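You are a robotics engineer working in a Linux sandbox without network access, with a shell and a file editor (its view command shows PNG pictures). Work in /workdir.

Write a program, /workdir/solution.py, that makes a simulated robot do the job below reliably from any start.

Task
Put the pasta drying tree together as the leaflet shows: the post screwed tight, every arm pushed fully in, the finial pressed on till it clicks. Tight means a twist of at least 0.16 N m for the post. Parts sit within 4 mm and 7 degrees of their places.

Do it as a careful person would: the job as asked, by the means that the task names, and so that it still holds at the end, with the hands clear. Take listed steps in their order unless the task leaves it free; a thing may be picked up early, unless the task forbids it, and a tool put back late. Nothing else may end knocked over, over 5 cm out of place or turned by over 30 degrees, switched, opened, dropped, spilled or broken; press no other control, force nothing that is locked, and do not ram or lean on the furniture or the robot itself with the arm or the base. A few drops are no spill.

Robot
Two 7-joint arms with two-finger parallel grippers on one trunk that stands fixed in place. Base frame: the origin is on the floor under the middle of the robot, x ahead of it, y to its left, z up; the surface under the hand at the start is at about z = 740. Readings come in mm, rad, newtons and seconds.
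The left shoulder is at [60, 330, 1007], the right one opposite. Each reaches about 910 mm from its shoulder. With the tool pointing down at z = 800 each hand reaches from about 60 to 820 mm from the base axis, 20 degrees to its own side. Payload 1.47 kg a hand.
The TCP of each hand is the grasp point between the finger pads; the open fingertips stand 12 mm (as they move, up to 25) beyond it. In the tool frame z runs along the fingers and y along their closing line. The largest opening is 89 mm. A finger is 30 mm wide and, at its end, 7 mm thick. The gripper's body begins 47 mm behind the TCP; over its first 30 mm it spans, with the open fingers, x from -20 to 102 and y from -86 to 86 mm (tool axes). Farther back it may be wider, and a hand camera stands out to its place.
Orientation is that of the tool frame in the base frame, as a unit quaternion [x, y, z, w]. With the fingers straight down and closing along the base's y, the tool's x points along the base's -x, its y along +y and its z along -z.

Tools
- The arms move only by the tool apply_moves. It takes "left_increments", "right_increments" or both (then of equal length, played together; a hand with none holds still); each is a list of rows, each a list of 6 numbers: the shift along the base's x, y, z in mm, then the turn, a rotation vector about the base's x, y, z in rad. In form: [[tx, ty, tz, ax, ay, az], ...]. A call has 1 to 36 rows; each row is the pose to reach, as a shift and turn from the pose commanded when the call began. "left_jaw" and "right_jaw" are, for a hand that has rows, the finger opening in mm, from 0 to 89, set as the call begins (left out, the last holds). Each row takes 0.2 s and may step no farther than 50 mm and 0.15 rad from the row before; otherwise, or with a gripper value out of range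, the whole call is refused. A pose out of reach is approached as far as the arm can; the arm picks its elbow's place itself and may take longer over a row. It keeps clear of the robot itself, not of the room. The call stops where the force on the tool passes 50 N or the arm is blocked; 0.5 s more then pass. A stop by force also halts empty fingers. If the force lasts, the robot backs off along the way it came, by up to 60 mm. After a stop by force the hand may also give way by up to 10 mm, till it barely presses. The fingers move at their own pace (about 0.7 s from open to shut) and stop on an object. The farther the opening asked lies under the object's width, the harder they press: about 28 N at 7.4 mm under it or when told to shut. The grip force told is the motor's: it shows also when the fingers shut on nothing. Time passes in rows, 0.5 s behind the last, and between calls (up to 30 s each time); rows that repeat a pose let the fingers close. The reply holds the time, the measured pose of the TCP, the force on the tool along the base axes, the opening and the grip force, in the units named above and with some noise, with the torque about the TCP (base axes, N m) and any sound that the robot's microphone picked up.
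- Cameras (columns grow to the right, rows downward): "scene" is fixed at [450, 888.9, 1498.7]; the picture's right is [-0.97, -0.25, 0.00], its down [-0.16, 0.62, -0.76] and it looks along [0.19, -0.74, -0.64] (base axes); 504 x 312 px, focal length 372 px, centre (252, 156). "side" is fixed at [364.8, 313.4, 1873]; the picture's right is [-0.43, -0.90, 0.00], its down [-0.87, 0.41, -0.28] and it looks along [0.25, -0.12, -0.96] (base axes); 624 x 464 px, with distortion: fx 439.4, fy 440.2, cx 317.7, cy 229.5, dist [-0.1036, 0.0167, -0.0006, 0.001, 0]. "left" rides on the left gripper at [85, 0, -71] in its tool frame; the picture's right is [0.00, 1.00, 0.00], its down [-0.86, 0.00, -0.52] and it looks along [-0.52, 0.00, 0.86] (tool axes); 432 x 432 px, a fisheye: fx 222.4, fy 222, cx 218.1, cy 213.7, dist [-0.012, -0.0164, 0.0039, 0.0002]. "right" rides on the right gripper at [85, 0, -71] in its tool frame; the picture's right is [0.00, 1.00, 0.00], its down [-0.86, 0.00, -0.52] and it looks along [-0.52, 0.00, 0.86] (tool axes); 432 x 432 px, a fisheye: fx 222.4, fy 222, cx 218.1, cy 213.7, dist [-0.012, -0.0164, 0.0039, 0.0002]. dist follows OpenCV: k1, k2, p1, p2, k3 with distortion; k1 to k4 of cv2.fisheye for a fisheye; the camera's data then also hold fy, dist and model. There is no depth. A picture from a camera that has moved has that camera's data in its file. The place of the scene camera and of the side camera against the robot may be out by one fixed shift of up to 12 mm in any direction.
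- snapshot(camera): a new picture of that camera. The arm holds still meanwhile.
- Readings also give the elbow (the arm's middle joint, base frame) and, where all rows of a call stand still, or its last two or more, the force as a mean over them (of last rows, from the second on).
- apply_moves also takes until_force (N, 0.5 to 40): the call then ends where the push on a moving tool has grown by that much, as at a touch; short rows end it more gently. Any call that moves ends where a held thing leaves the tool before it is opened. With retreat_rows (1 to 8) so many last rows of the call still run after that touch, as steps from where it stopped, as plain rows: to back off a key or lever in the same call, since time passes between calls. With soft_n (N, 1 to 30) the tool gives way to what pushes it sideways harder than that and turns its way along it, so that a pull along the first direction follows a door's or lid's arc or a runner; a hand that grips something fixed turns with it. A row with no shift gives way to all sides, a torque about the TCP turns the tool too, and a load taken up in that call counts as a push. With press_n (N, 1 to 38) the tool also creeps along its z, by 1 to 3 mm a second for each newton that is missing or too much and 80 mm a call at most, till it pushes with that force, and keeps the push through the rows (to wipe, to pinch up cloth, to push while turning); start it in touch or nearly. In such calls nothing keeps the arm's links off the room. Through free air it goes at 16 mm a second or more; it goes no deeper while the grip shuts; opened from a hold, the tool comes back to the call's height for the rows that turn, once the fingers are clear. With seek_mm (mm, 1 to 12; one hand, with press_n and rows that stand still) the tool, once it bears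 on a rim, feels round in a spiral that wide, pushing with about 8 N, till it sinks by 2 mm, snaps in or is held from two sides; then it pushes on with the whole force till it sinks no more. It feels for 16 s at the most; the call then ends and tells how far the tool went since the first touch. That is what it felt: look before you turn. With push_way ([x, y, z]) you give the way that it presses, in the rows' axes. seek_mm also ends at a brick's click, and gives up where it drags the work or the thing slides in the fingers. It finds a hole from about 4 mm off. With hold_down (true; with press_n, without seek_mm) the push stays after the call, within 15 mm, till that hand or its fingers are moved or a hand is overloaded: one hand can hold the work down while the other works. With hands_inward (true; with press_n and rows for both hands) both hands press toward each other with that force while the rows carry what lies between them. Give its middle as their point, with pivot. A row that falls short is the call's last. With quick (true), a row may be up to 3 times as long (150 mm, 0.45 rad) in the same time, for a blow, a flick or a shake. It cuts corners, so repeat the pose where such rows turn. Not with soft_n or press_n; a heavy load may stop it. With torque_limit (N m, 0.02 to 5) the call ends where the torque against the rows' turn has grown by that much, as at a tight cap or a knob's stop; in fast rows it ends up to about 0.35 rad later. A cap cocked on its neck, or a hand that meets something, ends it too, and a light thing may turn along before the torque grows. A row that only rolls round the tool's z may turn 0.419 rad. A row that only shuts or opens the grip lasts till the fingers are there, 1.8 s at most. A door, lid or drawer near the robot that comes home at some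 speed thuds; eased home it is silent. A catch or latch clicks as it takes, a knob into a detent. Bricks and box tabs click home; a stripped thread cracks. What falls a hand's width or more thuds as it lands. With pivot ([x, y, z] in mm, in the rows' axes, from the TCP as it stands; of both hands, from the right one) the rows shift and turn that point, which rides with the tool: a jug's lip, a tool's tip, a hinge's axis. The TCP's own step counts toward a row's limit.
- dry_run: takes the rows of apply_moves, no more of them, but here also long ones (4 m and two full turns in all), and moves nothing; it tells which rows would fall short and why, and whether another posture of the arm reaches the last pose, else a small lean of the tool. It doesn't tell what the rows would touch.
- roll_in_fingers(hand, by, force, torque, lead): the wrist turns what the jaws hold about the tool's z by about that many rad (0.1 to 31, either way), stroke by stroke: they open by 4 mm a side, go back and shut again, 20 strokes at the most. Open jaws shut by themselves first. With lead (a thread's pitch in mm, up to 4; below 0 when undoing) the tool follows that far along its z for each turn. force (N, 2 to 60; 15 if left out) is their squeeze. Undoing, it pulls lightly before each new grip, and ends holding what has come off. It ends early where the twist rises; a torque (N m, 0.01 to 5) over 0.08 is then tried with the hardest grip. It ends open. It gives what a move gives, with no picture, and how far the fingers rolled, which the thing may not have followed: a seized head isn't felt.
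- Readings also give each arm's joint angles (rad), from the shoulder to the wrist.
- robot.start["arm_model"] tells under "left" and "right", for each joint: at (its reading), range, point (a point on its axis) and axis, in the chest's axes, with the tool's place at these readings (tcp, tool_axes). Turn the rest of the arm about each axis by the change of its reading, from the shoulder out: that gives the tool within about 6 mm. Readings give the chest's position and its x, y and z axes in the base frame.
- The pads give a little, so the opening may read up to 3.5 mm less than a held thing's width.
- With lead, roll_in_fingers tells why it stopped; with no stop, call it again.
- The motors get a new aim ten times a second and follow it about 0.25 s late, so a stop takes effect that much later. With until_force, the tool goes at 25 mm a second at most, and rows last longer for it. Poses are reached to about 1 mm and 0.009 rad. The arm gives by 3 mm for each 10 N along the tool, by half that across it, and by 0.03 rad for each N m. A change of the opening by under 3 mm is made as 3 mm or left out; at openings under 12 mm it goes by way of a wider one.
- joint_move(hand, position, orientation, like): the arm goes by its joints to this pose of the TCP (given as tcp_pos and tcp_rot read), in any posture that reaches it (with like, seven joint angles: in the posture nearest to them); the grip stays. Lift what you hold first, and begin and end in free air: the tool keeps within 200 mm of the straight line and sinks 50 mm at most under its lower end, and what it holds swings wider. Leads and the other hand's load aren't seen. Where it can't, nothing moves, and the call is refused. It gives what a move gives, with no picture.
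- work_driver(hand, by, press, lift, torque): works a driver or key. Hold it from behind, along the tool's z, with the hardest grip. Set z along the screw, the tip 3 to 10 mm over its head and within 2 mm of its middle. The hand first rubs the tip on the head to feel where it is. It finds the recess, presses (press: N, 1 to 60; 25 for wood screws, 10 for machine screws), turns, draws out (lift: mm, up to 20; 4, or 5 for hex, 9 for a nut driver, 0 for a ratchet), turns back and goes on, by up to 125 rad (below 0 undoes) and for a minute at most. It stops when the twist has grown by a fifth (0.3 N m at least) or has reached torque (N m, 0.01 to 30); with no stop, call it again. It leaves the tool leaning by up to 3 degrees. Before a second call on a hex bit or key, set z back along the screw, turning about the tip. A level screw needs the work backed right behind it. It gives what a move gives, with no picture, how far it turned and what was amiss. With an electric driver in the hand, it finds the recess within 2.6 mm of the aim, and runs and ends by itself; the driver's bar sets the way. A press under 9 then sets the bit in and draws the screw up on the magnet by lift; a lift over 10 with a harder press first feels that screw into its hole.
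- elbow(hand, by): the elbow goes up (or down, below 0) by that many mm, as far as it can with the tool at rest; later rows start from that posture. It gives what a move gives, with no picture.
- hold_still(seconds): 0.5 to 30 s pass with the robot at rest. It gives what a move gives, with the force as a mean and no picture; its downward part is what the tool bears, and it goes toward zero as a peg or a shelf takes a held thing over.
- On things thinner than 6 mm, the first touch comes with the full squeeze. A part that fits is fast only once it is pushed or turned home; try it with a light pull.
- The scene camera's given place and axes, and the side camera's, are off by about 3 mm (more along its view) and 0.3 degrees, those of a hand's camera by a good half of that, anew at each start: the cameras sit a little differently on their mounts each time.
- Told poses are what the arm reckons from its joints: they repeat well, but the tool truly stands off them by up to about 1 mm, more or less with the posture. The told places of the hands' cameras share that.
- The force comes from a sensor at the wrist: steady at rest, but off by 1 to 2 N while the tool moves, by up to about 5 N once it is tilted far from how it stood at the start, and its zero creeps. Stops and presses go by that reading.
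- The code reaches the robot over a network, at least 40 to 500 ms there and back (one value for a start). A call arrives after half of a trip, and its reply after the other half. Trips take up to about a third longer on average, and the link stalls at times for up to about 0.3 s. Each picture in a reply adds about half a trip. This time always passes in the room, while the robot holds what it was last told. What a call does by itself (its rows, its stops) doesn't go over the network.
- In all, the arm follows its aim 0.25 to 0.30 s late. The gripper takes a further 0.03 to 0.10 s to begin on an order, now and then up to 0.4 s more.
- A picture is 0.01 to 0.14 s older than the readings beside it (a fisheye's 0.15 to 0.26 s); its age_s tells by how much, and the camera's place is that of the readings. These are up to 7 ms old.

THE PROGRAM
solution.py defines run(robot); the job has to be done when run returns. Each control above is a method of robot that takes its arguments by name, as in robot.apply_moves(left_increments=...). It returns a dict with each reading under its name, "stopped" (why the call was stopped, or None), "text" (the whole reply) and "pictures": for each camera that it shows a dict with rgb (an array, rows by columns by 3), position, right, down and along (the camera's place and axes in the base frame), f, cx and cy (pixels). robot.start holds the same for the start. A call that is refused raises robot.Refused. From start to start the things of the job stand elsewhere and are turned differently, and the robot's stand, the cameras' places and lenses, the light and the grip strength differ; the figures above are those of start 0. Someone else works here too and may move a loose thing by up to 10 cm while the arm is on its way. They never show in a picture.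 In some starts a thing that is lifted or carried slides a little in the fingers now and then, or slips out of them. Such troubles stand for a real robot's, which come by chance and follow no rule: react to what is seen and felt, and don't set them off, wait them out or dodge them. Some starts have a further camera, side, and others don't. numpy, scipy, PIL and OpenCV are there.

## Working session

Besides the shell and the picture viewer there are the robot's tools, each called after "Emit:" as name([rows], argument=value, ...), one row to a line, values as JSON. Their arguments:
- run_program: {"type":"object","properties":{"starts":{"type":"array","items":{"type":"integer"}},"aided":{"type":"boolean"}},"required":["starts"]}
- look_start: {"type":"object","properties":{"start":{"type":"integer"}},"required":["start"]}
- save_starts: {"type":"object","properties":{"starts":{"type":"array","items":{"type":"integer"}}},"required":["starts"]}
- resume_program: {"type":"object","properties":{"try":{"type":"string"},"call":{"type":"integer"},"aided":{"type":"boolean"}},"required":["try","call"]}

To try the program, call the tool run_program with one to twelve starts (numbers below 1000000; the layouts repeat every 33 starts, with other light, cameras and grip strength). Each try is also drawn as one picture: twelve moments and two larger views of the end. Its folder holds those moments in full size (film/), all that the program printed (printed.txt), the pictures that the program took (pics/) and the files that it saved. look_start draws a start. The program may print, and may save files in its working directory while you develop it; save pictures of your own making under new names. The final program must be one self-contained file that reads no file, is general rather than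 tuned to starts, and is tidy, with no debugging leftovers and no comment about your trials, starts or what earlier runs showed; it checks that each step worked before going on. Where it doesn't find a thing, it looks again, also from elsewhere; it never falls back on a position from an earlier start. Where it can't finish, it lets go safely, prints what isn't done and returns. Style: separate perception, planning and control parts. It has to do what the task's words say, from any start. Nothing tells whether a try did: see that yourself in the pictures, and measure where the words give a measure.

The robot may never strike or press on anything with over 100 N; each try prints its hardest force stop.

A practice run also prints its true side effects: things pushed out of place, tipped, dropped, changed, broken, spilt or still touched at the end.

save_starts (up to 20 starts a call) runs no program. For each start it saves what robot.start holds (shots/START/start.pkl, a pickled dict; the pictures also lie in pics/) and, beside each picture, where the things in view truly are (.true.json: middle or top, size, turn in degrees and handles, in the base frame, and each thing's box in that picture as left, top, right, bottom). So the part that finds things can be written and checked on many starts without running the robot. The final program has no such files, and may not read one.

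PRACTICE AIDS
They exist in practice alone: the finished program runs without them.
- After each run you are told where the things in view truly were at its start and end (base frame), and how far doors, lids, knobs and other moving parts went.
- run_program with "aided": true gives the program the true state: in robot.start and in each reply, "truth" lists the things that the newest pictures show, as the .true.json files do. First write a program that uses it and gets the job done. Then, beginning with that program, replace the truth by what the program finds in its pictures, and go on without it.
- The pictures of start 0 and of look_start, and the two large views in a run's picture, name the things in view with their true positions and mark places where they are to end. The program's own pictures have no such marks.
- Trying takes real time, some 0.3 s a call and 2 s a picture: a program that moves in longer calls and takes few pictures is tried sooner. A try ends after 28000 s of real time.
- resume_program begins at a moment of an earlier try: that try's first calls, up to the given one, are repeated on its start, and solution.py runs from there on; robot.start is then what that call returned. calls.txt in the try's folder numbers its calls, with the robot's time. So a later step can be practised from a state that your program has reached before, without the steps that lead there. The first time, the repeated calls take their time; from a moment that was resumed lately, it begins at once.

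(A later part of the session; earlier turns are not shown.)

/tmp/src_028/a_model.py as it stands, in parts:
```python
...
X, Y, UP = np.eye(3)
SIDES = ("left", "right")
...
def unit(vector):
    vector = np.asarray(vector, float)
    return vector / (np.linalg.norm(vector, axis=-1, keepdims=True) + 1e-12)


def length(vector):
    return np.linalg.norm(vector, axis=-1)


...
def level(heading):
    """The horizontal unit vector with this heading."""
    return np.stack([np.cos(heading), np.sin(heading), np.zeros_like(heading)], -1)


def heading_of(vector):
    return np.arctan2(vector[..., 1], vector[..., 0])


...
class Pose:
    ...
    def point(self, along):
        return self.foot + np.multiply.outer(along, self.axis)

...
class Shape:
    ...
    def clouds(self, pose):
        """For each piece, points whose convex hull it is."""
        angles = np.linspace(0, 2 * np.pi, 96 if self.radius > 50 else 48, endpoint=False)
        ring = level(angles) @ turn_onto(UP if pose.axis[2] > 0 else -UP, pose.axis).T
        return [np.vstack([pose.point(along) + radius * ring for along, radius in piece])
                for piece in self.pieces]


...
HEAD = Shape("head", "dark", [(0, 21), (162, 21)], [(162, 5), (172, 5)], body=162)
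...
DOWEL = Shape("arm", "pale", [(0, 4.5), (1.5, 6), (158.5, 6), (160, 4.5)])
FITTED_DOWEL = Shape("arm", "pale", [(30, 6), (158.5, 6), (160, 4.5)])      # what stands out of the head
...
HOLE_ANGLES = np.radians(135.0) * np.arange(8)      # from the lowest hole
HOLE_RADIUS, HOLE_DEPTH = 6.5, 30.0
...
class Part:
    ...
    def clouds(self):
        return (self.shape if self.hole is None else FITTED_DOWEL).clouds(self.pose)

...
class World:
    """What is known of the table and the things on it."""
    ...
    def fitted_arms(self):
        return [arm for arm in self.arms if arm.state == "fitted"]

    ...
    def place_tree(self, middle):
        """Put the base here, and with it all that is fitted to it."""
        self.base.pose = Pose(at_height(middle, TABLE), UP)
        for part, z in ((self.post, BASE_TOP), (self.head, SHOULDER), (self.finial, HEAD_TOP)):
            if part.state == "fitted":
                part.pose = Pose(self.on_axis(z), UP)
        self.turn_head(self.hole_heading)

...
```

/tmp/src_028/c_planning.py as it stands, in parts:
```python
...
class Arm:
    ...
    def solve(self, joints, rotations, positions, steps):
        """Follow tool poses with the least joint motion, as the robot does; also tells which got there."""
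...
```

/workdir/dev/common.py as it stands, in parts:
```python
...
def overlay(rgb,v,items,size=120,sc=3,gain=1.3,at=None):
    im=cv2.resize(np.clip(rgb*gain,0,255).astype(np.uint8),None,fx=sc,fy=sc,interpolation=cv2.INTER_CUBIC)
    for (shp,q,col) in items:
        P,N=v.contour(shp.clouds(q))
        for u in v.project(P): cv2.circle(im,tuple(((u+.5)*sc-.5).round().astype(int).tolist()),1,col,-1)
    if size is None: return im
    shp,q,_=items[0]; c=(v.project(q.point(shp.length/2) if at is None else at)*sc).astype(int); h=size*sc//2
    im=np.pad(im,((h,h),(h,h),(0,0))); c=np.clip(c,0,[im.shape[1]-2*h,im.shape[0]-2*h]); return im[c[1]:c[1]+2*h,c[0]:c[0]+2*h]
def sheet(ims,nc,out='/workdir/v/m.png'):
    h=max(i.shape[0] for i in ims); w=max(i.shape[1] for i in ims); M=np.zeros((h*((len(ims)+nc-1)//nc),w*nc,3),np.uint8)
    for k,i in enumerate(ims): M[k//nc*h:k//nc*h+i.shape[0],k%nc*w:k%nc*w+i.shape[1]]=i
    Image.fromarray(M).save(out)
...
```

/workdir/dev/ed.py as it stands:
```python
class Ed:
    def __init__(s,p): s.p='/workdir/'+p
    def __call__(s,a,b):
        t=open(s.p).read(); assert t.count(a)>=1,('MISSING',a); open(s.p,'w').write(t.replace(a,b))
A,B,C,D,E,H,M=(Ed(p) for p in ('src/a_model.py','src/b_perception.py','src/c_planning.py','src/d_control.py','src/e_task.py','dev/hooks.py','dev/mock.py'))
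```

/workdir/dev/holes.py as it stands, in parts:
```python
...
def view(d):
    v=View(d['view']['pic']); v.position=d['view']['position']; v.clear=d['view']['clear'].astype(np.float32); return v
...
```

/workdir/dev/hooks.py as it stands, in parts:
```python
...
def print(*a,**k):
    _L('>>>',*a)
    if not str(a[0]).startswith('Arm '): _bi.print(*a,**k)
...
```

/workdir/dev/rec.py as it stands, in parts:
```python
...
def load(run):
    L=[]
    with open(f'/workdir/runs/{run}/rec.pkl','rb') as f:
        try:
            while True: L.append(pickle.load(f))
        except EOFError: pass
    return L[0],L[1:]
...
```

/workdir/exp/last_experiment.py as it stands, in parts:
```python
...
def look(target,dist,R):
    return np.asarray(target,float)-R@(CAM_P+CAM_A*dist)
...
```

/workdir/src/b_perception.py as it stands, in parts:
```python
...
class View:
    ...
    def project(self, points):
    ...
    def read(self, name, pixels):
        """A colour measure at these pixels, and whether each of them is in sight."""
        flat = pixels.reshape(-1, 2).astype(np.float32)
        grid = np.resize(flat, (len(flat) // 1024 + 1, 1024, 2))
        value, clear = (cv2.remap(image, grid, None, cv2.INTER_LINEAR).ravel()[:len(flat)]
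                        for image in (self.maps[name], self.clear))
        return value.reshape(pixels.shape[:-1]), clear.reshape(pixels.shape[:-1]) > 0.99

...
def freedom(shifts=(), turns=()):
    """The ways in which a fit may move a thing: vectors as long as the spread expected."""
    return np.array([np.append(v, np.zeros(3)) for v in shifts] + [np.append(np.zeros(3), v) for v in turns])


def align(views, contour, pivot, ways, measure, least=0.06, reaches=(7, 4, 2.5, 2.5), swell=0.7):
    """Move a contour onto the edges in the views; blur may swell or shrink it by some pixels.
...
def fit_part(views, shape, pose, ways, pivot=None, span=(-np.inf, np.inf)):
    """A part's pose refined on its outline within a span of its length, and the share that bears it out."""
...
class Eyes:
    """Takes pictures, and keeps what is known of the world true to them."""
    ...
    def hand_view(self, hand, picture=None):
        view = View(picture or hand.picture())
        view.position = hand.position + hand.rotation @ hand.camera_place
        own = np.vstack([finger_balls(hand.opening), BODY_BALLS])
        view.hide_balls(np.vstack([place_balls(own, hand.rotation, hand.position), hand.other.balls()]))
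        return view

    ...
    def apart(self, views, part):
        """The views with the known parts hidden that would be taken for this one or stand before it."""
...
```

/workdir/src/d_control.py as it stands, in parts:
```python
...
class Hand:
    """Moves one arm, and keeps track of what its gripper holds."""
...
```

```bash
cd /workdir/dev && cat > lk.py <<'EOF'
from common import *
D=pickle.load(open('/tmp/look.pkl','rb'))
class Rob: pass
def setup(d,off=(0,0,0),dh=0.0):
    run,g,s0,cam,shots=d; rob=Rob(); rob.start=s0; rd=dict(s0)
    hands=[Hand(rob,s,rd) for s in SIDES]; hands[0].other,hands[1].other=hands[1],hands[0]
    for h in hands: h.camera_place=cam[h.side]
    w=World(); eyes=Eyes(rob,hands,w); views=[]; T={}
    for h,st in shots:
        rd.update(st); views.append(eyes.hand_view(hands[h=='right'],st['pictures'][h]))
        for t in st['truth']: T[t['name'],round(t['centre'][2]/16+.2) if 'arm' in t['name'] else 0]=t
    c=np.array(T['drilled head',0]['centre']); w.post.state=w.head.state='fitted'
    if ('ball finial',0) in T and T['ball finial',0]['centre'][2]>1000: w.finial.state='fitted'
    true={}; hs=[]
    for t in T.values():
        if t['name']=='dowel arm' and t['centre'][2]>890:
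            k=int(round((t['centre'][2]-909.5)/16)); v=(np.array(t['centre'])-c)*(1,1,0); true[k]=length(v)-71; hs.append(heading_of(v)-HOLE_ANGLES[k])
            w.arms[k].state,w.arms[k].hole='fitted',k
    w.hole_heading=np.angle(np.exp(1j*np.array(hs)).mean())+dh; w.place_tree(c+off)
    return eyes,w,views,c,true,[st['pictures'][h]['rgb'] for h,st in shots]
EOF
python3 - <<'EOF'
import sys; sys.path.insert(0,'/workdir/dev')
from lk import *
ims=[]
for i in (38,39,35,40):
    eyes,w,views,c,true,rgb=setup(D[i])
    for v,im in zip(views,rgb):
        ims.append(overlay(im,v,[(HEAD,w.head.pose,(0,255,0))]+[(FITTED_DOWEL,a.pose,(255,0,0)) for a in w.fitted_arms()],size=None,sc=1))
    print(D[i][:2],{k:round(v,1) for k,v in sorted(true.items())})
sheet(ims,4)
EOF
```

```text
('030_start58', [411, 413]) {0: np.float64(2.1), 1: np.float64(0.3), 2: np.float64(0.8), 3: np.float64(1.2), 4: np.float64(0.1), 5: np.float64(1.4), 6: np.float64(1.5), 7: np.float64(0.3)}
('030_start58', [507, 509]) {0: np.float64(2.3), 1: np.float64(0.3), 2: np.float64(0.2), 3: np.float64(0.3), 4: np.float64(0.2), 5: np.float64(1.4), 6: np.float64(1.6), 7: np.float64(3.3)}
('027_start22', [375, 377]) {0: np.float64(2.0), 1: np.float64(0.7), 2: np.float64(0.2), 3: np.float64(0.7), 4: np.float64(0.2), 5: np.float64(-0.1), 6: np.float64(0.6), 7: np.float64(-0.1)}Traceback (most recent call last):
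  File "<stdin>", line 5, in <module>
IndexError: list index out of range
```

View /workdir/v/m.png

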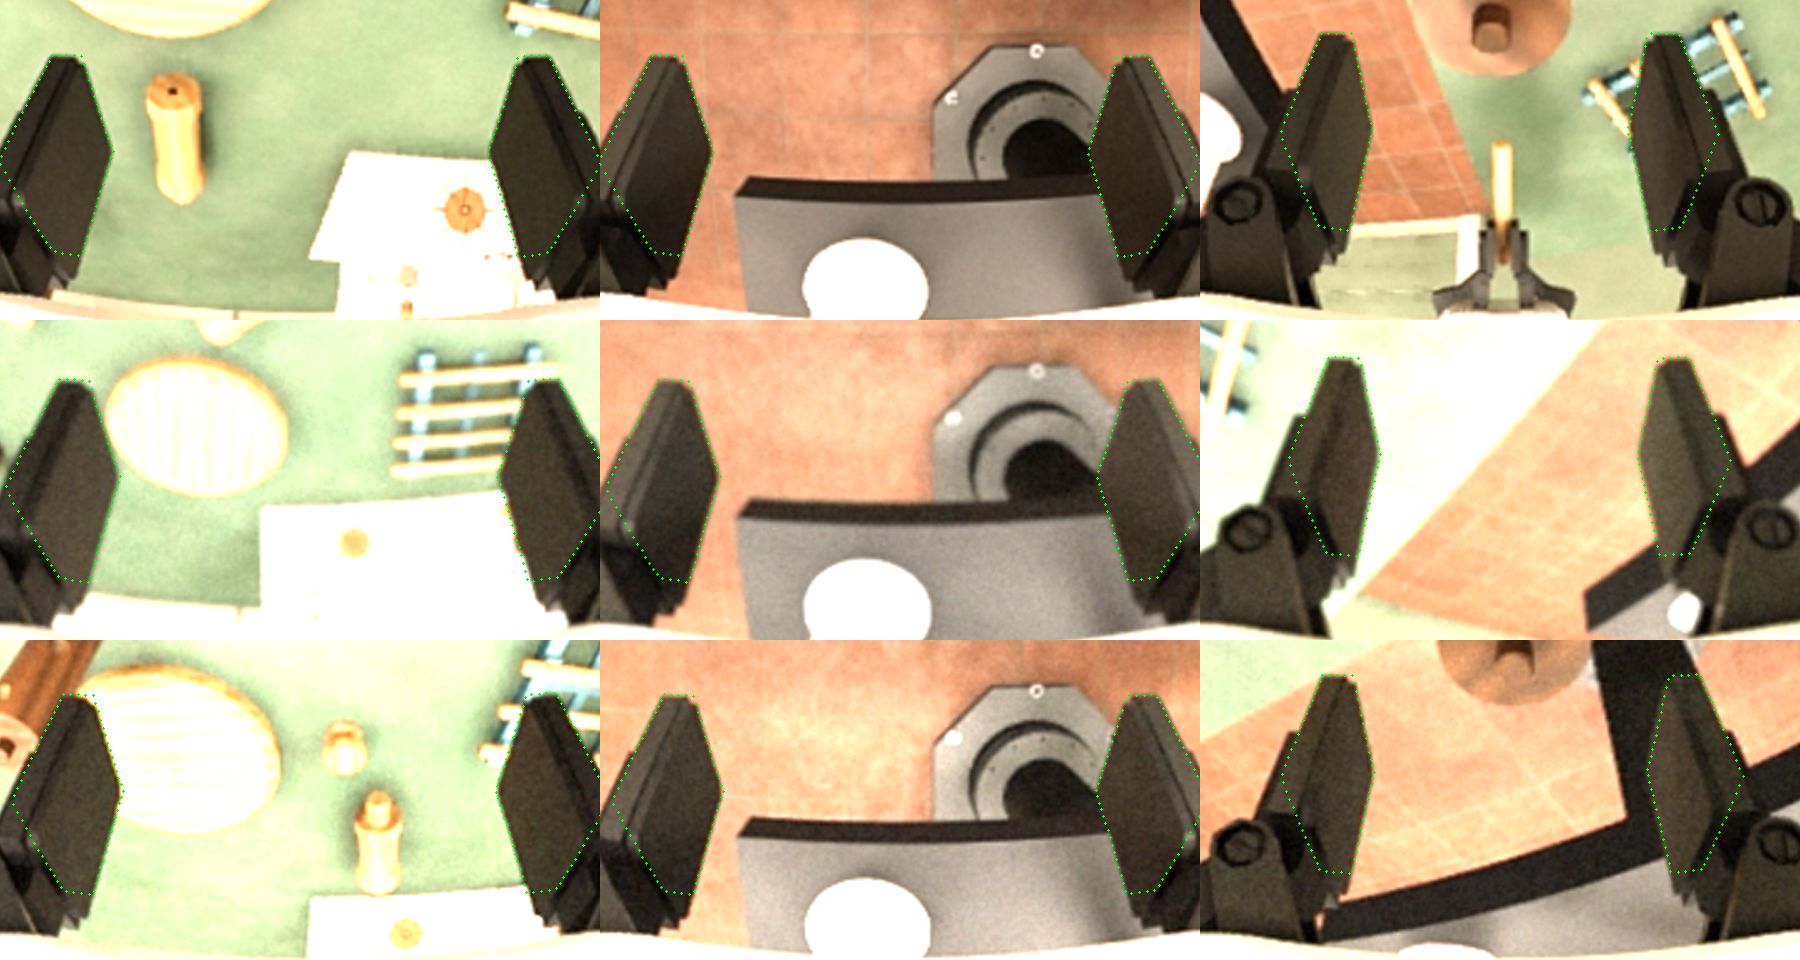

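```bash
cd /workdir/dev && python3 - <<'EOF'
import sys; sys.path.insert(0,'/workdir/dev')
from lk import *
ims=[]
for i in (36,38,39,35):
    eyes,w,views,c,true,rgb=setup(D[i])
    for v,im in zip(views,rgb):
        ims.append(overlay(im,v,[(HEAD,w.head.pose,(0,255,0))]+[(FITTED_DOWEL,a.pose,(255,0,0)) for a in w.fitted_arms()],size=None,sc=1))
sheet(ims,4)
for d in D:
    eyes,w,views,c,true,rgb=setup(d); print(d[0],np.array([true.get(k,np.nan) for k in range(8)]).round(1))
EOF
```

```text
020_start0 [1.9 1.  0.4 1.  0.5 0.1 0.5 0.1]
020_start0 [1.9 1.  0.4 1.  0.5 0.1 0.5 0.1]
020_start15 [ 1.5  0.3  1.5  0.3  0.1  0.6 -0.1  0.3]
020_start15 [ 1.5  1.3  0.7  0.3  0.7  0.6 -0.1  0.3]
020_start16 [ 1.1  0.6  0.7  1.5  0.7 -0.4  0.6 -0.4]
020_start16 [ 1.1  0.6  0.7  1.5  0.7 -0.4  0.6 -0.4]
020_start19 [ 1.8  0.7  0.8  0.7 -0.2  0.7  0.4 -0.3]
020_start19 [ 1.8  0.7  0.8  0.7 -0.2  0.7  0.4 -0.3]
020_start3 [ 1.4  1.   0.6  0.8  0.9 -0.2  0.3 -0.2]
020_start3 [ 0.9  1.   0.6  0.8  0.9 -0.2  0.3 -0.2]
020_start7 [0.8 1.2 0.6 1.  0.8 0.  0.6 0.7]
020_start7 [0.8 1.  0.6 1.  0.8 0.  0.6 0.7]
023_start1 [ 1.1 -0.4  1.5 -0.1  0.6  0.5 -0.3  0.5]
023_start1 [ 1.5 -0.1  0.6  0.9  0.1  0.2  0.6 -0.4]
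023_start10 [ 1.2  1.1  1.2  1.1  0.5  0.1 -0.2  0. ]
023_start10 [1.2 1.1 1.2 1.1 0.5 0.1 0.4 0. ]
023_start11 [1.8 1.  1.1 0.1 0.4 0.  0.4 0.1]
023_start11 [1.1 2.  0.4 0.1 1.1 0.  0.4 0. ]
023_start12 [ 1.1  1.3  1.1  0.3  1.2  0.6 -0.2  0.8]
023_start12 [ 1.1  1.3  1.1  0.3  1.2  0.6 -0.2  0.5]
023_start4 [1.  1.4 1.  0.2 1.  0.5 0.6 0.2]
023_start4 [1.  1.1 1.  0.2 1.  0.5 0.6 0.2]
023_start6 [ 1.7  1.   1.1  0.2  0.8  0.2 -0.5  0.2]
023_start6 [1.7 1.  1.1 0.2 0.8 0.2 0.3 0.2]
023_start8 [ 2.9  2.2  0.7  1.3 -0.2 -0.1  0.6 -0.4]
023_start8 [ 2.1  2.2  1.2  1.3 -0.2  0.6  1.1 -0.7]
024_start14 [2.  1.2 0.6 1.1 0.5 0.2 0.5 0.2]
024_start14 [2.  1.2 0.6 1.1 0.5 0.2 0.5 0.2]
024_start20 [ 0.3  0.3  0.9  0.2  0.9 -0.2  0.5  0.9]
024_start20 [ 0.3  0.3  0.9  0.2  0.9 -0.2  0.5  0.9]
024_start21 [ 1.9  1.4  0.1  0.2 -0.3  0.8  0.1 -0.2]
027_start13 [1.9 1.1 0.4 0.  0.4 0.1 0.5 0.2]
027_start13 [ 1.9  1.1  0.4  0.  -0.2  0.1  0.5  0.2]
027_start17 [ 0.9  0.6  1.2  0.1  1.2  0.3 -0.2  1. ]
027_start17 [1.4 0.8 0.3 0.8 0.7 0.1 0.7 0.1]
027_start22 [ 2.   0.7  0.2  0.7  0.2 -0.1  0.6 -0.1]
030_start56 [ 2.   1.8  1.5  0.9  0.2 -0.1  0.7  0.5]
030_start56 [ 2.   1.8  1.5  0.9  0.6 -0.1  0.7  0.5]
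030_start58 [2.1 0.3 0.8 1.2 0.1 1.4 1.5 0.3]
030_start58 [2.3 0.3 0.2 0.3 0.2 1.4 1.6 3.3]
```

View /workdir/v/m.png

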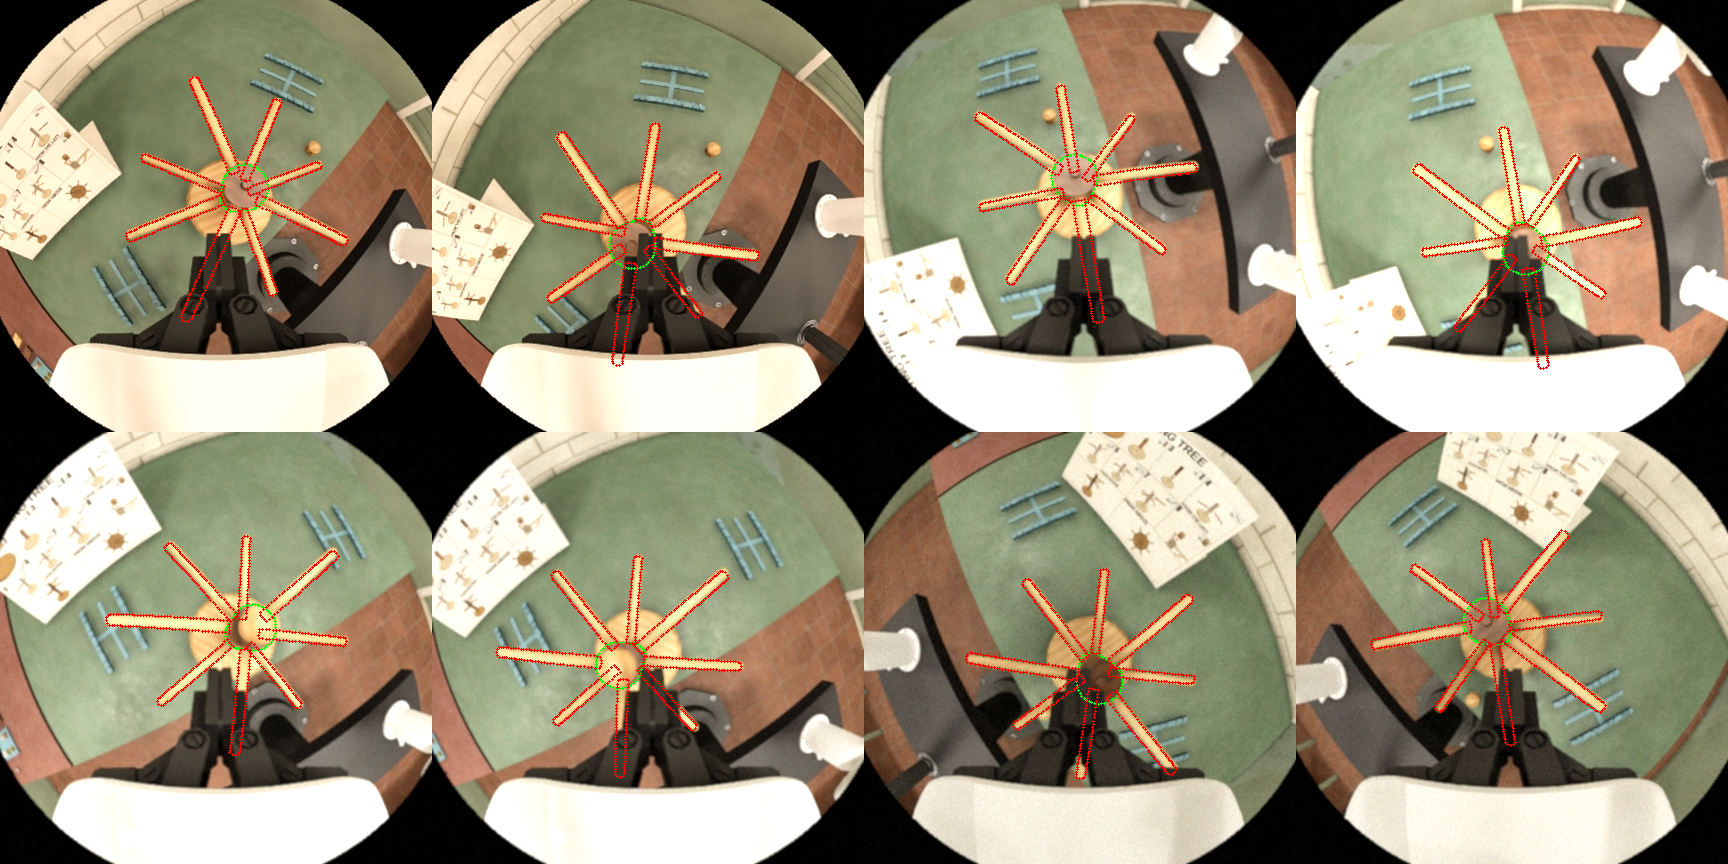

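```bash
cd /workdir/dev && cat > t_look.py <<'EOF'
from lk import *
rng=np.random.default_rng(0)
def tip_seen(views,arm):
    pts=arm.pose.point(DOWEL.length+np.array([-10,0,10]))
    return any(v.read('pale',v.project(pts))[1].all() for v in views)
def fits(eyes,views,w):
    out={}
    for arm in w.fitted_arms():
        vs=eyes.apart(views,arm)
        ways=freedom([8*arm.pose.axis,3*np.cross(UP,arm.pose.axis)],[0.04*UP])
        pose,share=fit_part(vs,DOWEL,arm.pose,ways,arm.pose.point(15),(HOLE_DEPTH,np.inf))
        out[arm.hole]=(pose,share,tip_seen(vs,arm))
    return out
E={k:[] for k in ('head','roots','true')}; AX={'head':[],'roots':[]}
for d in D:
    off=np.append(rng.normal(0,2,2),0)
    eyes,w,views,c,true,rgb=setup(d,off,rng.normal(0,.02))
    if len(sys.argv)>1: views=[views[int(sys.argv[1])]]
    hp,hs=fit_part(eyes.apart(views,w.head),HEAD,w.head.pose,freedom([3*X,3*Y]))
    F=fits(eyes,views,w)
    A=[];b=[]
    for k,(pose,share,tip) in F.items():
        if share>.6:
            n=level(heading_of(pose.axis)+np.pi/2); A.append(n[:2]); b.append((pose.foot-w.base.pose.foot)@n)
    A=np.array(A);b=np.array(b); s=np.linalg.solve(A.T@A+.02*np.eye(2),A.T@b); root=w.base.pose.foot[:2]+s
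    line=''
    for name,ax in(('head',hp.foot[:2]),('roots',root),('true',c[:2])):
        e=np.array([((F[k][0].point(80)[:2]-ax)@unit(F[k][0].axis[:2])-71-true[k]) if F[k][2] and F[k][1]>.4 else np.nan for k in range(8)])
        E[name].append(e)
    print(d[0],'head %.2f'%hs,hp.foot[:2]-c[:2],'roots',root-c[:2],'sh',np.round([F[k][1] for k in range(8)],1),'e',E['roots'][-1].round(1))
for k,v in E.items(): v=np.array(v); print(k,np.nanmean(v),np.nanstd(v),np.nanmax(np.abs(v)),np.nanmean(v,0),np.isnan(v).mean())
EOF
OMP_NUM_THREADS=1 python3 t_look.py | cut -c1-190
```

```text
020_start0 head 0.82 [0.13 0.99] roots [0.1  0.85] sh [1. 1. 1. 1. 0. 1. 1. 1.] e [-1.9 -1.2 -1.1 -1.9  nan -1.4 -2.3 -0.8]
020_start0 head 0.63 [ 0.38 -0.24] roots [ 0.62 -0.12] sh [1. 1. 1. 1. 1. 1. 1. 1.] e [-1.  -2.  -0.6 -1.4 -2.  -0.5  nan -1.2]
020_start15 head 0.82 [0.66 0.37] roots [0.66 1.14] sh [1. 1. 1. 1. 0. 1. 1. 1.] e [-2.1 -0.7 -1.1 -1.9  nan -1.3 -0.8 -0.3]
020_start15 head 0.71 [ 0.86 -0.7 ] roots [ 0.94 -0.38] sh [1.  1.  1.  1.  1.  1.  0.8 1. ] e [-2.  -1.8 -0.8 -1.1 -0.3 -1.3  nan -1. ]
020_start16 head 0.48 [ 0.37 -0.4 ] roots [-1.1  -0.88] sh [1.  1.  1.  0.9 0.9 1.  0.9 1. ] e [-2.3 -0.2 -0.4 -1.2  0.7 -2.   0.2  nan]
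020_start16 head 0.66 [ 0.98 -0.96] roots [ 1.65 -0.51] sh [1. 1. 0. 1. 1. 1. 1. 1.] e [-1.4 -1.4  nan -1.6 -1.8  0.2 -1.2 -0.7]
020_start19 head 0.68 [ 0.2  -0.66] roots [ 0.05 -0.9 ] sh [1. 1. 0. 1. 1. 1. 1. 1.] e [-1.4 -0.4  nan -1.  -0.2 -1.7 -1.1  0.5]
020_start19 head 0.67 [ 0.09 -0.11] roots [-0.08 -0.18] sh [0. 1. 1. 1. 1. 1. 1. 1.] e [ nan -0.8 -2.1 -0.9 -0.3 -1.9 -0.7  0.1]
020_start3 head 0.73 [-0.13 -0.6 ] roots [ 0.22 -0.71] sh [0.9 1.  1.  1.  1.  1.  1.  0. ] e [-0.7 -2.5 -0.7 -1.3 -1.7  0.  -1.9  nan]
020_start3 head 0.79 [ 0.46 -0.98] roots [ 0.36 -0.73] sh [1. 1. 0. 1. 1. 1. 1. 1.] e [-0.9 -1.9  nan -1.  -1.9  2.4 -1.7 -1. ]
020_start7 head 0.62 [ 0.07 -2.55] roots [-0.15 -2.86] sh [1. 1. 1. 1. 1. 1. 1. 0.] e [-0.1 -1.8 -1.2 -0.4 -1.1 -0.3 -0.7  nan]
020_start7 head 0.76 [ 1.13 -0.05] roots [ 1.33 -0.41] sh [1. 1. 0. 1. 1. 1. 1. 1.] e [-1.3 -2.   nan -1.3 -2.  -0.4 -1.4 -1.9]
023_start1 head 0.62 [-0.92 -0.09] roots [-1.24 -0.54] sh [1.  1.  1.  1.  0.8 1.  1.  0.6] e [-0.9  0.6 -2.2 -0.7 -1.3 -1.6 -0.3  nan]
023_start1 head 0.54 [ 0.52 -1.44] roots [ 0.51 -1.32] sh [1.  1.  1.  0.9 1.  1.  1.  1. ] e [-1.5 -1.1 -1.5 -1.4 -1.8  nan -1.4 -0.8]
023_start10 head 0.66 [ 0.23 -1.17] roots [ 0.2 -1.1] sh [1. 1. 1. 1. 1. 1. 1. 0.] e [-1.4 -1.8 -1.6 -1.  -1.  -0.  -0.6  nan]
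023_start10 head 0.67 [0.18 0.5 ] roots [0.08 0.27] sh [1.  0.9 1.  1.  0.9 1.  0.9 1. ] e [-0.7 -0.   nan -0.5 -0.9 -0.2 -0.3 -1.1]
023_start11 head 0.62 [ 0.03 -1.2 ] roots [0.88 0.02] sh [0.9 0.8 0.8 0.9 0.  0.6 0.7 1. ] e [-1.1 -0.3 -1.5 -0.6  nan -0.7 -0.2 -1.6]
023_start11 head 0.75 [-0.13 -0.14] roots [-0.25 -0.28] sh [1.  1.  1.  1.  0.9 0.9 1.  1. ] e [-0.7 -1.5 -1.5 -0.5 -1.3 -0.8  nan -1. ]
023_start12 head 0.62 [ 0.01 -0.34] roots [-0.29  0.65] sh [0.9 1.  1.  1.  1.  1.  1.  0. ] e [-0.9 -1.3 -1.8 -0.6 -0.9 -2.3 -1.   nan]
023_start12 head 0.61 [ 0.85 -0.61] roots [ 1.06 -0.56] sh [1. 1. 1. 1. 1. 1. 1. 1.] e [-0.2 -2.8 -1.4 -0.7 -2.9  nan -1.2 -1.3]
023_start4 head 0.52 [ 0.68 -0.22] roots [ 0.64 -0.23] sh [1.  0.8 0.9 1.  1.  0.7 0.9 1. ] e [-1.7 -0.9 -1.  -0.6  nan -0.8 -0.7  nan]
023_start4 head 0.49 [0.35 0.1 ] roots [0.67 1.18] sh [1. 1. 1. 1. 1. 1. 1. 1.] e [-1.3 -1.2 -0.9 -0.8 -1.4  nan -1.1 -1. ]
023_start6 head 0.71 [-0.28 -1.21] roots [-0.06  0.43] sh [1.  0.8 0.9 1.  1.  1.  0.9 0.8] e [-1.8 -1.1 -2.5 -1.2  nan -0.9  0.   nan]
023_start6 head 0.66 [ 0.08 -1.85] roots [-0.25 -0.8 ] sh [0.9 1.  1.  0.9 1.  0.9 0.9 1. ] e [-2.   nan -0.5 -3.  -2.   0.4  nan -0. ]
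023_start8 head 0.71 [0.15 0.27] roots [0.65 0.41] sh [1.  0.7 1.  1.  0.  1.  1.  0.9] e [-1.5 -0.2 -1.9 -1.7  nan -1.2 -0.2 -0.8]
023_start8 head 0.54 [-0.35 -0.09] roots [-0.22  0.35] sh [0.  1.  1.  0.9 1.  1.  1.  1. ] e [ nan -1.3 -1.3 -1.9 -1.  -1.4 -1.8 -0.8]
024_start14 head 0.78 [1.32 1.15] roots [0.92 1.69] sh [1. 1. 1. 1. 0. 1. 1. 1.] e [-1.3 -0.9 -0.5 -2.3  nan -0.6 -2.5  0. ]
024_start14 head 0.64 [1.29 0.17] roots [ 1.32 -0.12] sh [1. 1. 1. 1. 1. 1. 1. 1.] e [-1.1 -2.1 -0.8 -1.4 -0.8 -0.7  nan -0.8]
024_start20 head 0.75 [ 0.28 -0.31] roots [ 0.1  -0.07] sh [1.  1.  1.  0.9 1.  1.  0.9 0. ] e [-0.5 -1.1 -1.8 -1.6 -1.2 -0.  -2.6  nan]
024_start20 head 0.57 [ 0.66 -1.12] roots [ 1.4  -1.05] sh [1. 1. 1. 1. 1. 1. 1. 1.] e [-0.1  nan -1.3 -0.6 -2.3 -0.4 -0.9 -0.7]
024_start21 head 0.78 [1.34 0.21] roots [0.83 0.99] sh [1.  1.  1.  1.  0.9 1.  1.  1. ] e [-2.2  nan  0.1 -1.6  nan -1.5 -1.6  1.1]
027_start13 head 0.84 [-0.69 -0.23] roots [-1.03  0.01] sh [1. 1. 1. 1. 1. 1. 1. 0.] e [-1.8 -0.7 -0.6 -1.2 -2.5 -0.4 -1.2  nan]
027_start13 head 0.62 [-0.28 -0.57] roots [-0.34 -0.27] sh [1. 1. 1. 1. 1. 1. 1. 1.] e [-2.4 -0.3 -1.5 -1.3  nan -1.7 -0.7 -1.3]
027_start17 head 0.60 [ 0.89 -0.26] roots [0.11 0.8 ] sh [1.  1.  0.  1.  0.9 1.  1.  0.8] e [-0.7 -1.4  nan  0.8 -2.1 -2.2 -0.1 -3. ]
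027_start17 head 0.65 [ 0.26 -0.72] roots [ 0.38 -0.72] sh [0. 1. 1. 1. 1. 1. 1. 1.] e [ nan -2.  -1.8 -0.4 -2.5  0.3 -1.4 -2.1]
027_start22 head 0.71 [ 0.23 -1.01] roots [ 0.47 -1.15] sh [1.  1.  1.  1.  0.  0.9 1.  0.9] e [-3.9 -0.9 -1.  -2.5  nan -1.1 -1.6 -0.6]
030_start56 head 0.69 [ 0.92 -1.25] roots [-0.51 -0.94] sh [0.9 1.  1.  1.  0.9 0.8 0.9 0. ] e [-2.7 -1.1  nan -1.2 -0.6 14.3 -0.6  nan]
030_start56 head 0.60 [ 1.91 -1.23] roots [ 1.9  -0.95] sh [1. 1. 1. 1. 1. 1. 1. 1.] e [-2.3 -1.7  nan -1.  -1.1 -3.2 -1.2 -1.2]
030_start58 head 0.43 [-1.2  -3.04] roots [-0.63 -1.13] sh [0.8 0.5 0.6 0.8 1.  0.7 0.4 0. ] e [-3.1  2.4 -0.7 -1.7 -2.   0.5 -0.6  nan]
030_start58 head 0.57 [ 0.19 -1.08] roots [ 0.7  -0.48] sh [0.8 0.9 1.  0.9 0.9 1.  1.  1. ] e [-2.  -0.3 -2.5 -0.3 -2.2  nan  1.  -3.6]
head -1.089101730913636 1.3430725680891766 15.477580440695107 [-1.39 -1.19 -1.27 -1.12 -1.41 -0.28 -1.06 -1.06] 0.140625
roots -1.0888768441261494 1.2581291603033475 14.262377532690238 [-1.48 -1.07 -1.25 -1.16 -1.41 -0.4  -0.99 -0.98] 0.140625
true -0.9892593574928924 1.4655777823682818 15.075850841589798 [-1.17 -1.08 -1.3  -0.82 -1.64 -0.22 -0.69 -1.17] 0.140625
```

```bash
cd /workdir/dev && python3 - <<'EOF'
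from ed import *
B('''            "dark edge":''','''            "arm edge": (rgb[..., 0] + rgb[..., 1] - 1.4 * rgb[..., 2] * np.exp(table[0] - table[1])) / table_green,
            "dark edge":''')
EOF
cat > t_look2.py <<'EOF'
from lk import *
rng=np.random.default_rng(0)
def fit_arm(views,pose,meas):
    def contour(view,*move):
        moved=pose.moved(*move); P,N=view.contour(FITTED_DOWEL.clouds(moved)); al=(P-moved.foot)@moved.axis
        k=(al>HOLE_DEPTH+5)&(al<DOWEL.length-8); return P[k],N[k]
    R,s,share=align(views,contour,pose.point(15),freedom([3*np.cross(UP,pose.axis)],[0.04*UP]),meas,reaches=(7,4.2,3.5,2.5,2.5))
    return pose.moved(R,s),share
def ends(views,pose,meas):
    out=np.arange(-30,35,.25); across=unit(np.cross(UP,pose.axis)); r=[]
    lines=pose.point(DOWEL.length+out)[:,None]+4.5*UP+np.outer((-11,-2,0,2,11),across)
    for v in views:
        val,seen=v.read(meas,v.project(lines)); seen=seen.all(1)
        ridge=val[:,1:4].mean(1)-val[:,::4].mean(1)
        near=seen&(out<-6)
        if near.sum()<16: continue
        lev=np.median(ridge[near]); i=np.argmax(np.cumsum((ridge-lev/2)*seen))
        if lev>.1 and seen[np.abs(out-out[i])<6].all(): r.append(out[i])
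    return r
meas=sys.argv[1]; E=[];PAIR=[];SH=[]
for d in D:
    off=np.append(rng.normal(0,2,2),0)
    eyes,w,views,c,true,rgb=setup(d,off,rng.normal(0,.02))
    F={}
    for arm in w.fitted_arms():
        vs=eyes.apart(views,arm); pose,share=fit_arm(vs,arm.pose,meas); F[arm.hole]=(pose,share,ends(vs,pose,meas))
        if share: SH.append(share)
    A=[];b=[]
    for k,(pose,share,tip) in F.items():
        if share>.6:
            n=level(heading_of(pose.axis)+np.pi/2); A.append(n[:2]); b.append((pose.foot-w.base.pose.foot)@n)
    A=np.array(A);b=np.array(b); s=np.linalg.solve(A.T@A+.02*np.eye(2),A.T@b); ax=w.base.pose.foot[:2]+s
    e=np.array([((F[k][0].point(80)[:2]-ax)@unit(F[k][0].axis[:2])-71+np.mean(F[k][2])-true[k]) if F[k][2] else np.nan for k in range(8)]); E.append(e)
    PAIR+=[F[k][2][0]-F[k][2][1] for k in F if len(F[k][2])==2]
    if len(sys.argv)>2: print(d[0],'roots',ax-c[:2],'res %.2f'%(A@s-b).std(),'sh',np.round([F[k][1] for k in range(8)],1),'e',e.round(1))
v=np.array(E); print(meas,'mean',np.nanmean(v).round(2),'sd',np.nanstd(v).round(2),'min/max',np.nanmin(v).round(1),np.nanmax(v).round(1),np.nanmean(v,0),np.isnan(v).mean(),'pair sd',np.std(PAIR).round(2),'share p5',np.percentile(SH,5).round(2))
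EOF
export OMP_NUM_THREADS=1; (python3 t_look2.py "pale edge" > /tmp/o1 &  python3 t_look2.py "arm edge" v | cut -c1-190; wait; cat /tmp/o1)
```

```text
020_start0 roots [0.12 0.82] res 0.24 sh [1. 1. 1. 1. 0. 1. 1. 1.] e [-1.1 -0.5 -0.8 -1.   nan -0.8 -1.9 -0.8]
020_start0 roots [ 0.55 -0.08] res 0.16 sh [1. 1. 1. 1. 1. 1. 1. 1.] e [-0.3 -0.9 -0.2 -0.4 -1.3 -0.2  nan -1.1]
020_start15 roots [0.69 1.14] res 0.20 sh [1. 1. 1. 1. 0. 1. 1. 1.] e [-1.3  0.1 -0.2 -1.7  nan -1.  -0.7  0.1]
020_start15 roots [ 0.96 -0.45] res 0.26 sh [1.  1.  1.  1.  1.  1.  0.7 0.9] e [-0.3 -0.8  0.2 -0.6 -0.8 -0.7  nan -0.6]
020_start16 roots [-1.16 -0.79] res 0.59 sh [0.9 1.  1.  0.9 1.  1.  0.9 1. ] e [-1.6  1.4 -2.1 -0.6  0.3 -0.9  0.6  nan]
020_start16 roots [ 1.73 -0.67] res 0.13 sh [1.  1.  0.  1.  1.  1.  0.9 1. ] e [-0.9  0.1  nan -1.  -0.7  1.  -1.1 -0.1]
020_start19 roots [ 0.09 -0.85] res 0.28 sh [1. 1. 0. 1. 1. 1. 1. 1.] e [-0.6  0.4  nan  0.1  0.6 -0.3  0.1  0.8]
020_start19 roots [-0.1  -0.25] res 0.41 sh [0. 1. 1. 1. 1. 1. 1. 1.] e [ nan  0.1 -0.3 -0.1  0.6 -0.2  0.1  0.7]
020_start3 roots [ 0.26 -0.78] res 0.37 sh [0.9 1.  1.  1.  1.  1.  1.  0. ] e [ 0.5 -1.9 -0.1 -1.1 -1.3  0.4 -1.4  nan]
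020_start3 roots [ 0.31 -0.8 ] res 0.19 sh [1. 1. 0. 1. 1. 1. 1. 1.] e [-0.7 -1.   nan -0.6 -1.1 -0.8 -0.5 -1. ]
020_start7 roots [-0.12 -2.84] res 0.19 sh [1. 1. 1. 1. 1. 1. 1. 0.] e [ 1.  -1.1 -1.   1.1 -0.8  0.   0.1  nan]
020_start7 roots [ 1.24 -0.41] res 0.15 sh [1. 1. 0. 1. 1. 1. 1. 1.] e [ 0.  -1.1  nan  0.2 -1.3 -0.3 -0.7 -1.3]
023_start1 roots [-1.27 -0.55] res 0.39 sh [1.  1.  1.  1.  0.9 1.  1.  0.8] e [ 0.   0.6 -1.   0.1 -0.5 -1.1  0.4  nan]
023_start1 roots [ 0.61 -1.32] res 0.39 sh [1.  1.  1.  0.9 1.  1.  1.  1. ] e [-0.3 -0.7 -1.3 -1.2 -1.4  nan -1.1 -0.6]
023_start10 roots [ 0.27 -1.09] res 0.15 sh [1. 1. 1. 1. 1. 1. 1. 0.] e [ 0.9 -0.8 -0.3  0.  -0.7  1.5 -0.1  nan]
023_start10 roots [0.03 0.57] res 0.64 sh [1.  0.9 1.  1.  0.9 1.  0.9 1. ] e [ 0.9  0.2  nan  0.9 -0.7  0.2  0.5 -1.3]
023_start11 roots [0.33 0.38] res 1.17 sh [1.  0.8 0.5 0.9 0.  0.7 0.7 1. ] e [-2.   0.1 -1.3 -1.3  nan -1.3 -2.2 -0.3]
023_start11 roots [-0.25 -0.58] res 0.49 sh [1. 1. 1. 1. 1. 1. 1. 1.] e [ 0.2 -0.1 -0.5  0.6 -1.  -0.2  nan -0.4]
023_start12 roots [-0.16  0.58] res 0.30 sh [1.  1.  1.  1.  1.  1.  1.  0.9] e [-1.  -0.3 -1.  -0.6 -1.5 -1.1  0.1  nan]
023_start12 roots [ 1.08 -0.6 ] res 0.14 sh [1. 1. 1. 1. 1. 1. 1. 1.] e [ 0.2 -2.1  nan -0.2 -2.9  nan -0.7 -0.8]
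023_start4 roots [ 0.66 -0.21] res 1.11 sh [1.  0.8 0.9 1.  1.  0.6 0.9 1. ] e [-1.6 -0.6 -0.9 -1.1  nan -1.9 -1.8  nan]
023_start4 roots [0.59 1.17] res 0.37 sh [1. 1. 1. 1. 1. 1. 1. 1.] e [-0.9 -0.5  nan -0.6 -0.7  nan -1.2 -0.1]
023_start6 roots [-0.24  0.58] res 0.95 sh [1.  0.8 0.9 1.  1.  1.  0.9 0.9] e [-1.6 -1.1 -0.4 -1.8  nan -0.5 -0.9  nan]
023_start6 roots [-0.1  -0.71] res 0.27 sh [0.9 1.  1.  0.9 1.  0.9 0.9 0.9] e [-0.9  nan  1.1 -1.5 -0.7  0.5  nan  0.6]
023_start8 roots [0.82 0.26] res 0.59 sh [1.  0.8 1.  1.  0.  1.  1.  0.9] e [-1.2  0.3 -1.6 -0.2  nan -0.9  0.7 -0.1]
023_start8 roots [-0.19  0.25] res 0.11 sh [0.  1.  1.  0.9 1.  1.  1.  1. ] e [ nan -1.  -0.9 -1.2 -0.9 -0.6 -1.2 -0.4]
024_start14 roots [0.97 1.77] res 0.33 sh [1. 1. 1. 1. 0. 1. 1. 1.] e [-0.9 -0.5  0.6 -1.7  nan -0.2 -1.8  0.6]
024_start14 roots [ 1.27 -0.07] res 0.43 sh [1.  1.  0.9 1.  1.  1.  1.  0.9] e [-0.3 -1.4  0.2 -1.1 -1.3 -0.1  nan -0.8]
024_start20 roots [0.03 0.07] res 0.29 sh [1.  1.  1.  0.9 1.  1.  0.9 0. ] e [ 0.7 -1.4  0.1 -0.5  nan  0.7 -2.5  nan]
024_start20 roots [ 1.43 -0.95] res 0.34 sh [1. 1. 1. 1. 1. 1. 1. 1.] e [ 1.   nan  0.1  0.2 -1.   0.3  nan -0.1]
024_start21 roots [0.88 1.02] res 0.36 sh [1.  1.  1.  1.  0.9 1.  1.  1. ] e [-1.7  nan  1.1 -1.4  nan -0.8 -1.6  2.1]
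027_start13 roots [-1.    0.07] res 0.08 sh [1. 1. 1. 1. 1. 1. 1. 0.] e [-0.1 -0.3  0.4 -0.7 -0.6  0.6 -1.4  nan]
027_start13 roots [-0.37 -0.16] res 0.34 sh [1. 1. 1. 1. 1. 1. 1. 1.] e [-1.3  1.2 -0.2 -0.6  nan -0.7 -0.6 -0.6]
027_start17 roots [-0.    0.71] res 0.55 sh [1.  1.  0.  1.  0.9 1.  1.  0.7] e [-0.5  0.6  nan  0.5 -1.4 -2.3  0.5 -2.9]
027_start17 roots [ 0.31 -0.81] res 0.30 sh [0. 1. 1. 1. 1. 1. 1. 1.] e [ nan -0.8 -0.9 -0.5 -0.9  1.  -0.6 -1.2]
027_start22 roots [ 0.34 -1.36] res 0.41 sh [1.  0.9 1.  0.9 0.  0.9 1.  1. ] e [-0.9 -0.5 -0.1 -1.6  nan  0.2 -1.6  0.7]
030_start56 roots [-0.7  -1.02] res 0.96 sh [0.9 1.  1.  0.9 1.  1.  0.9 0. ] e [-1.2 -0.1  nan  0.3  0.3 -1.5  0.4  nan]
030_start56 roots [ 1.93 -1.  ] res 0.37 sh [1. 1. 1. 1. 1. 1. 1. 1.] e [-1.  -0.4  nan -0.2  0.1  0.3 -0.4  nan]
030_start58 roots [ 0.62 -0.44] res 1.25 sh [1.  0.5 0.7 0.8 1.  0.6 0.5 0. ] e [ 1.5 -0.4 -1.6  0.7 -2.4  0.6 -0.8  nan]
030_start58 roots [ 0.85 -0.81] res 0.56 sh [1.  0.9 1.  1.  0.9 1.  1.  1. ] e [-0.8  0.8 -1.6  1.9 -1.   nan  1.3 -3.3]
arm edge mean -0.5 sd 0.87 min/max -3.3 2.1 [-0.49 -0.38 -0.47 -0.46 -0.86 -0.3  -0.65 -0.44] 0.15625 pair sd 1.1 share p5 0.84
pale edge mean -0.37 sd 1.11 min/max -6.3 3.1 [-0.56 -0.19 -0.13 -0.28 -0.85 -0.33 -0.34 -0.36] 0.159375 pair sd 1.49 share p5 0.8
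```

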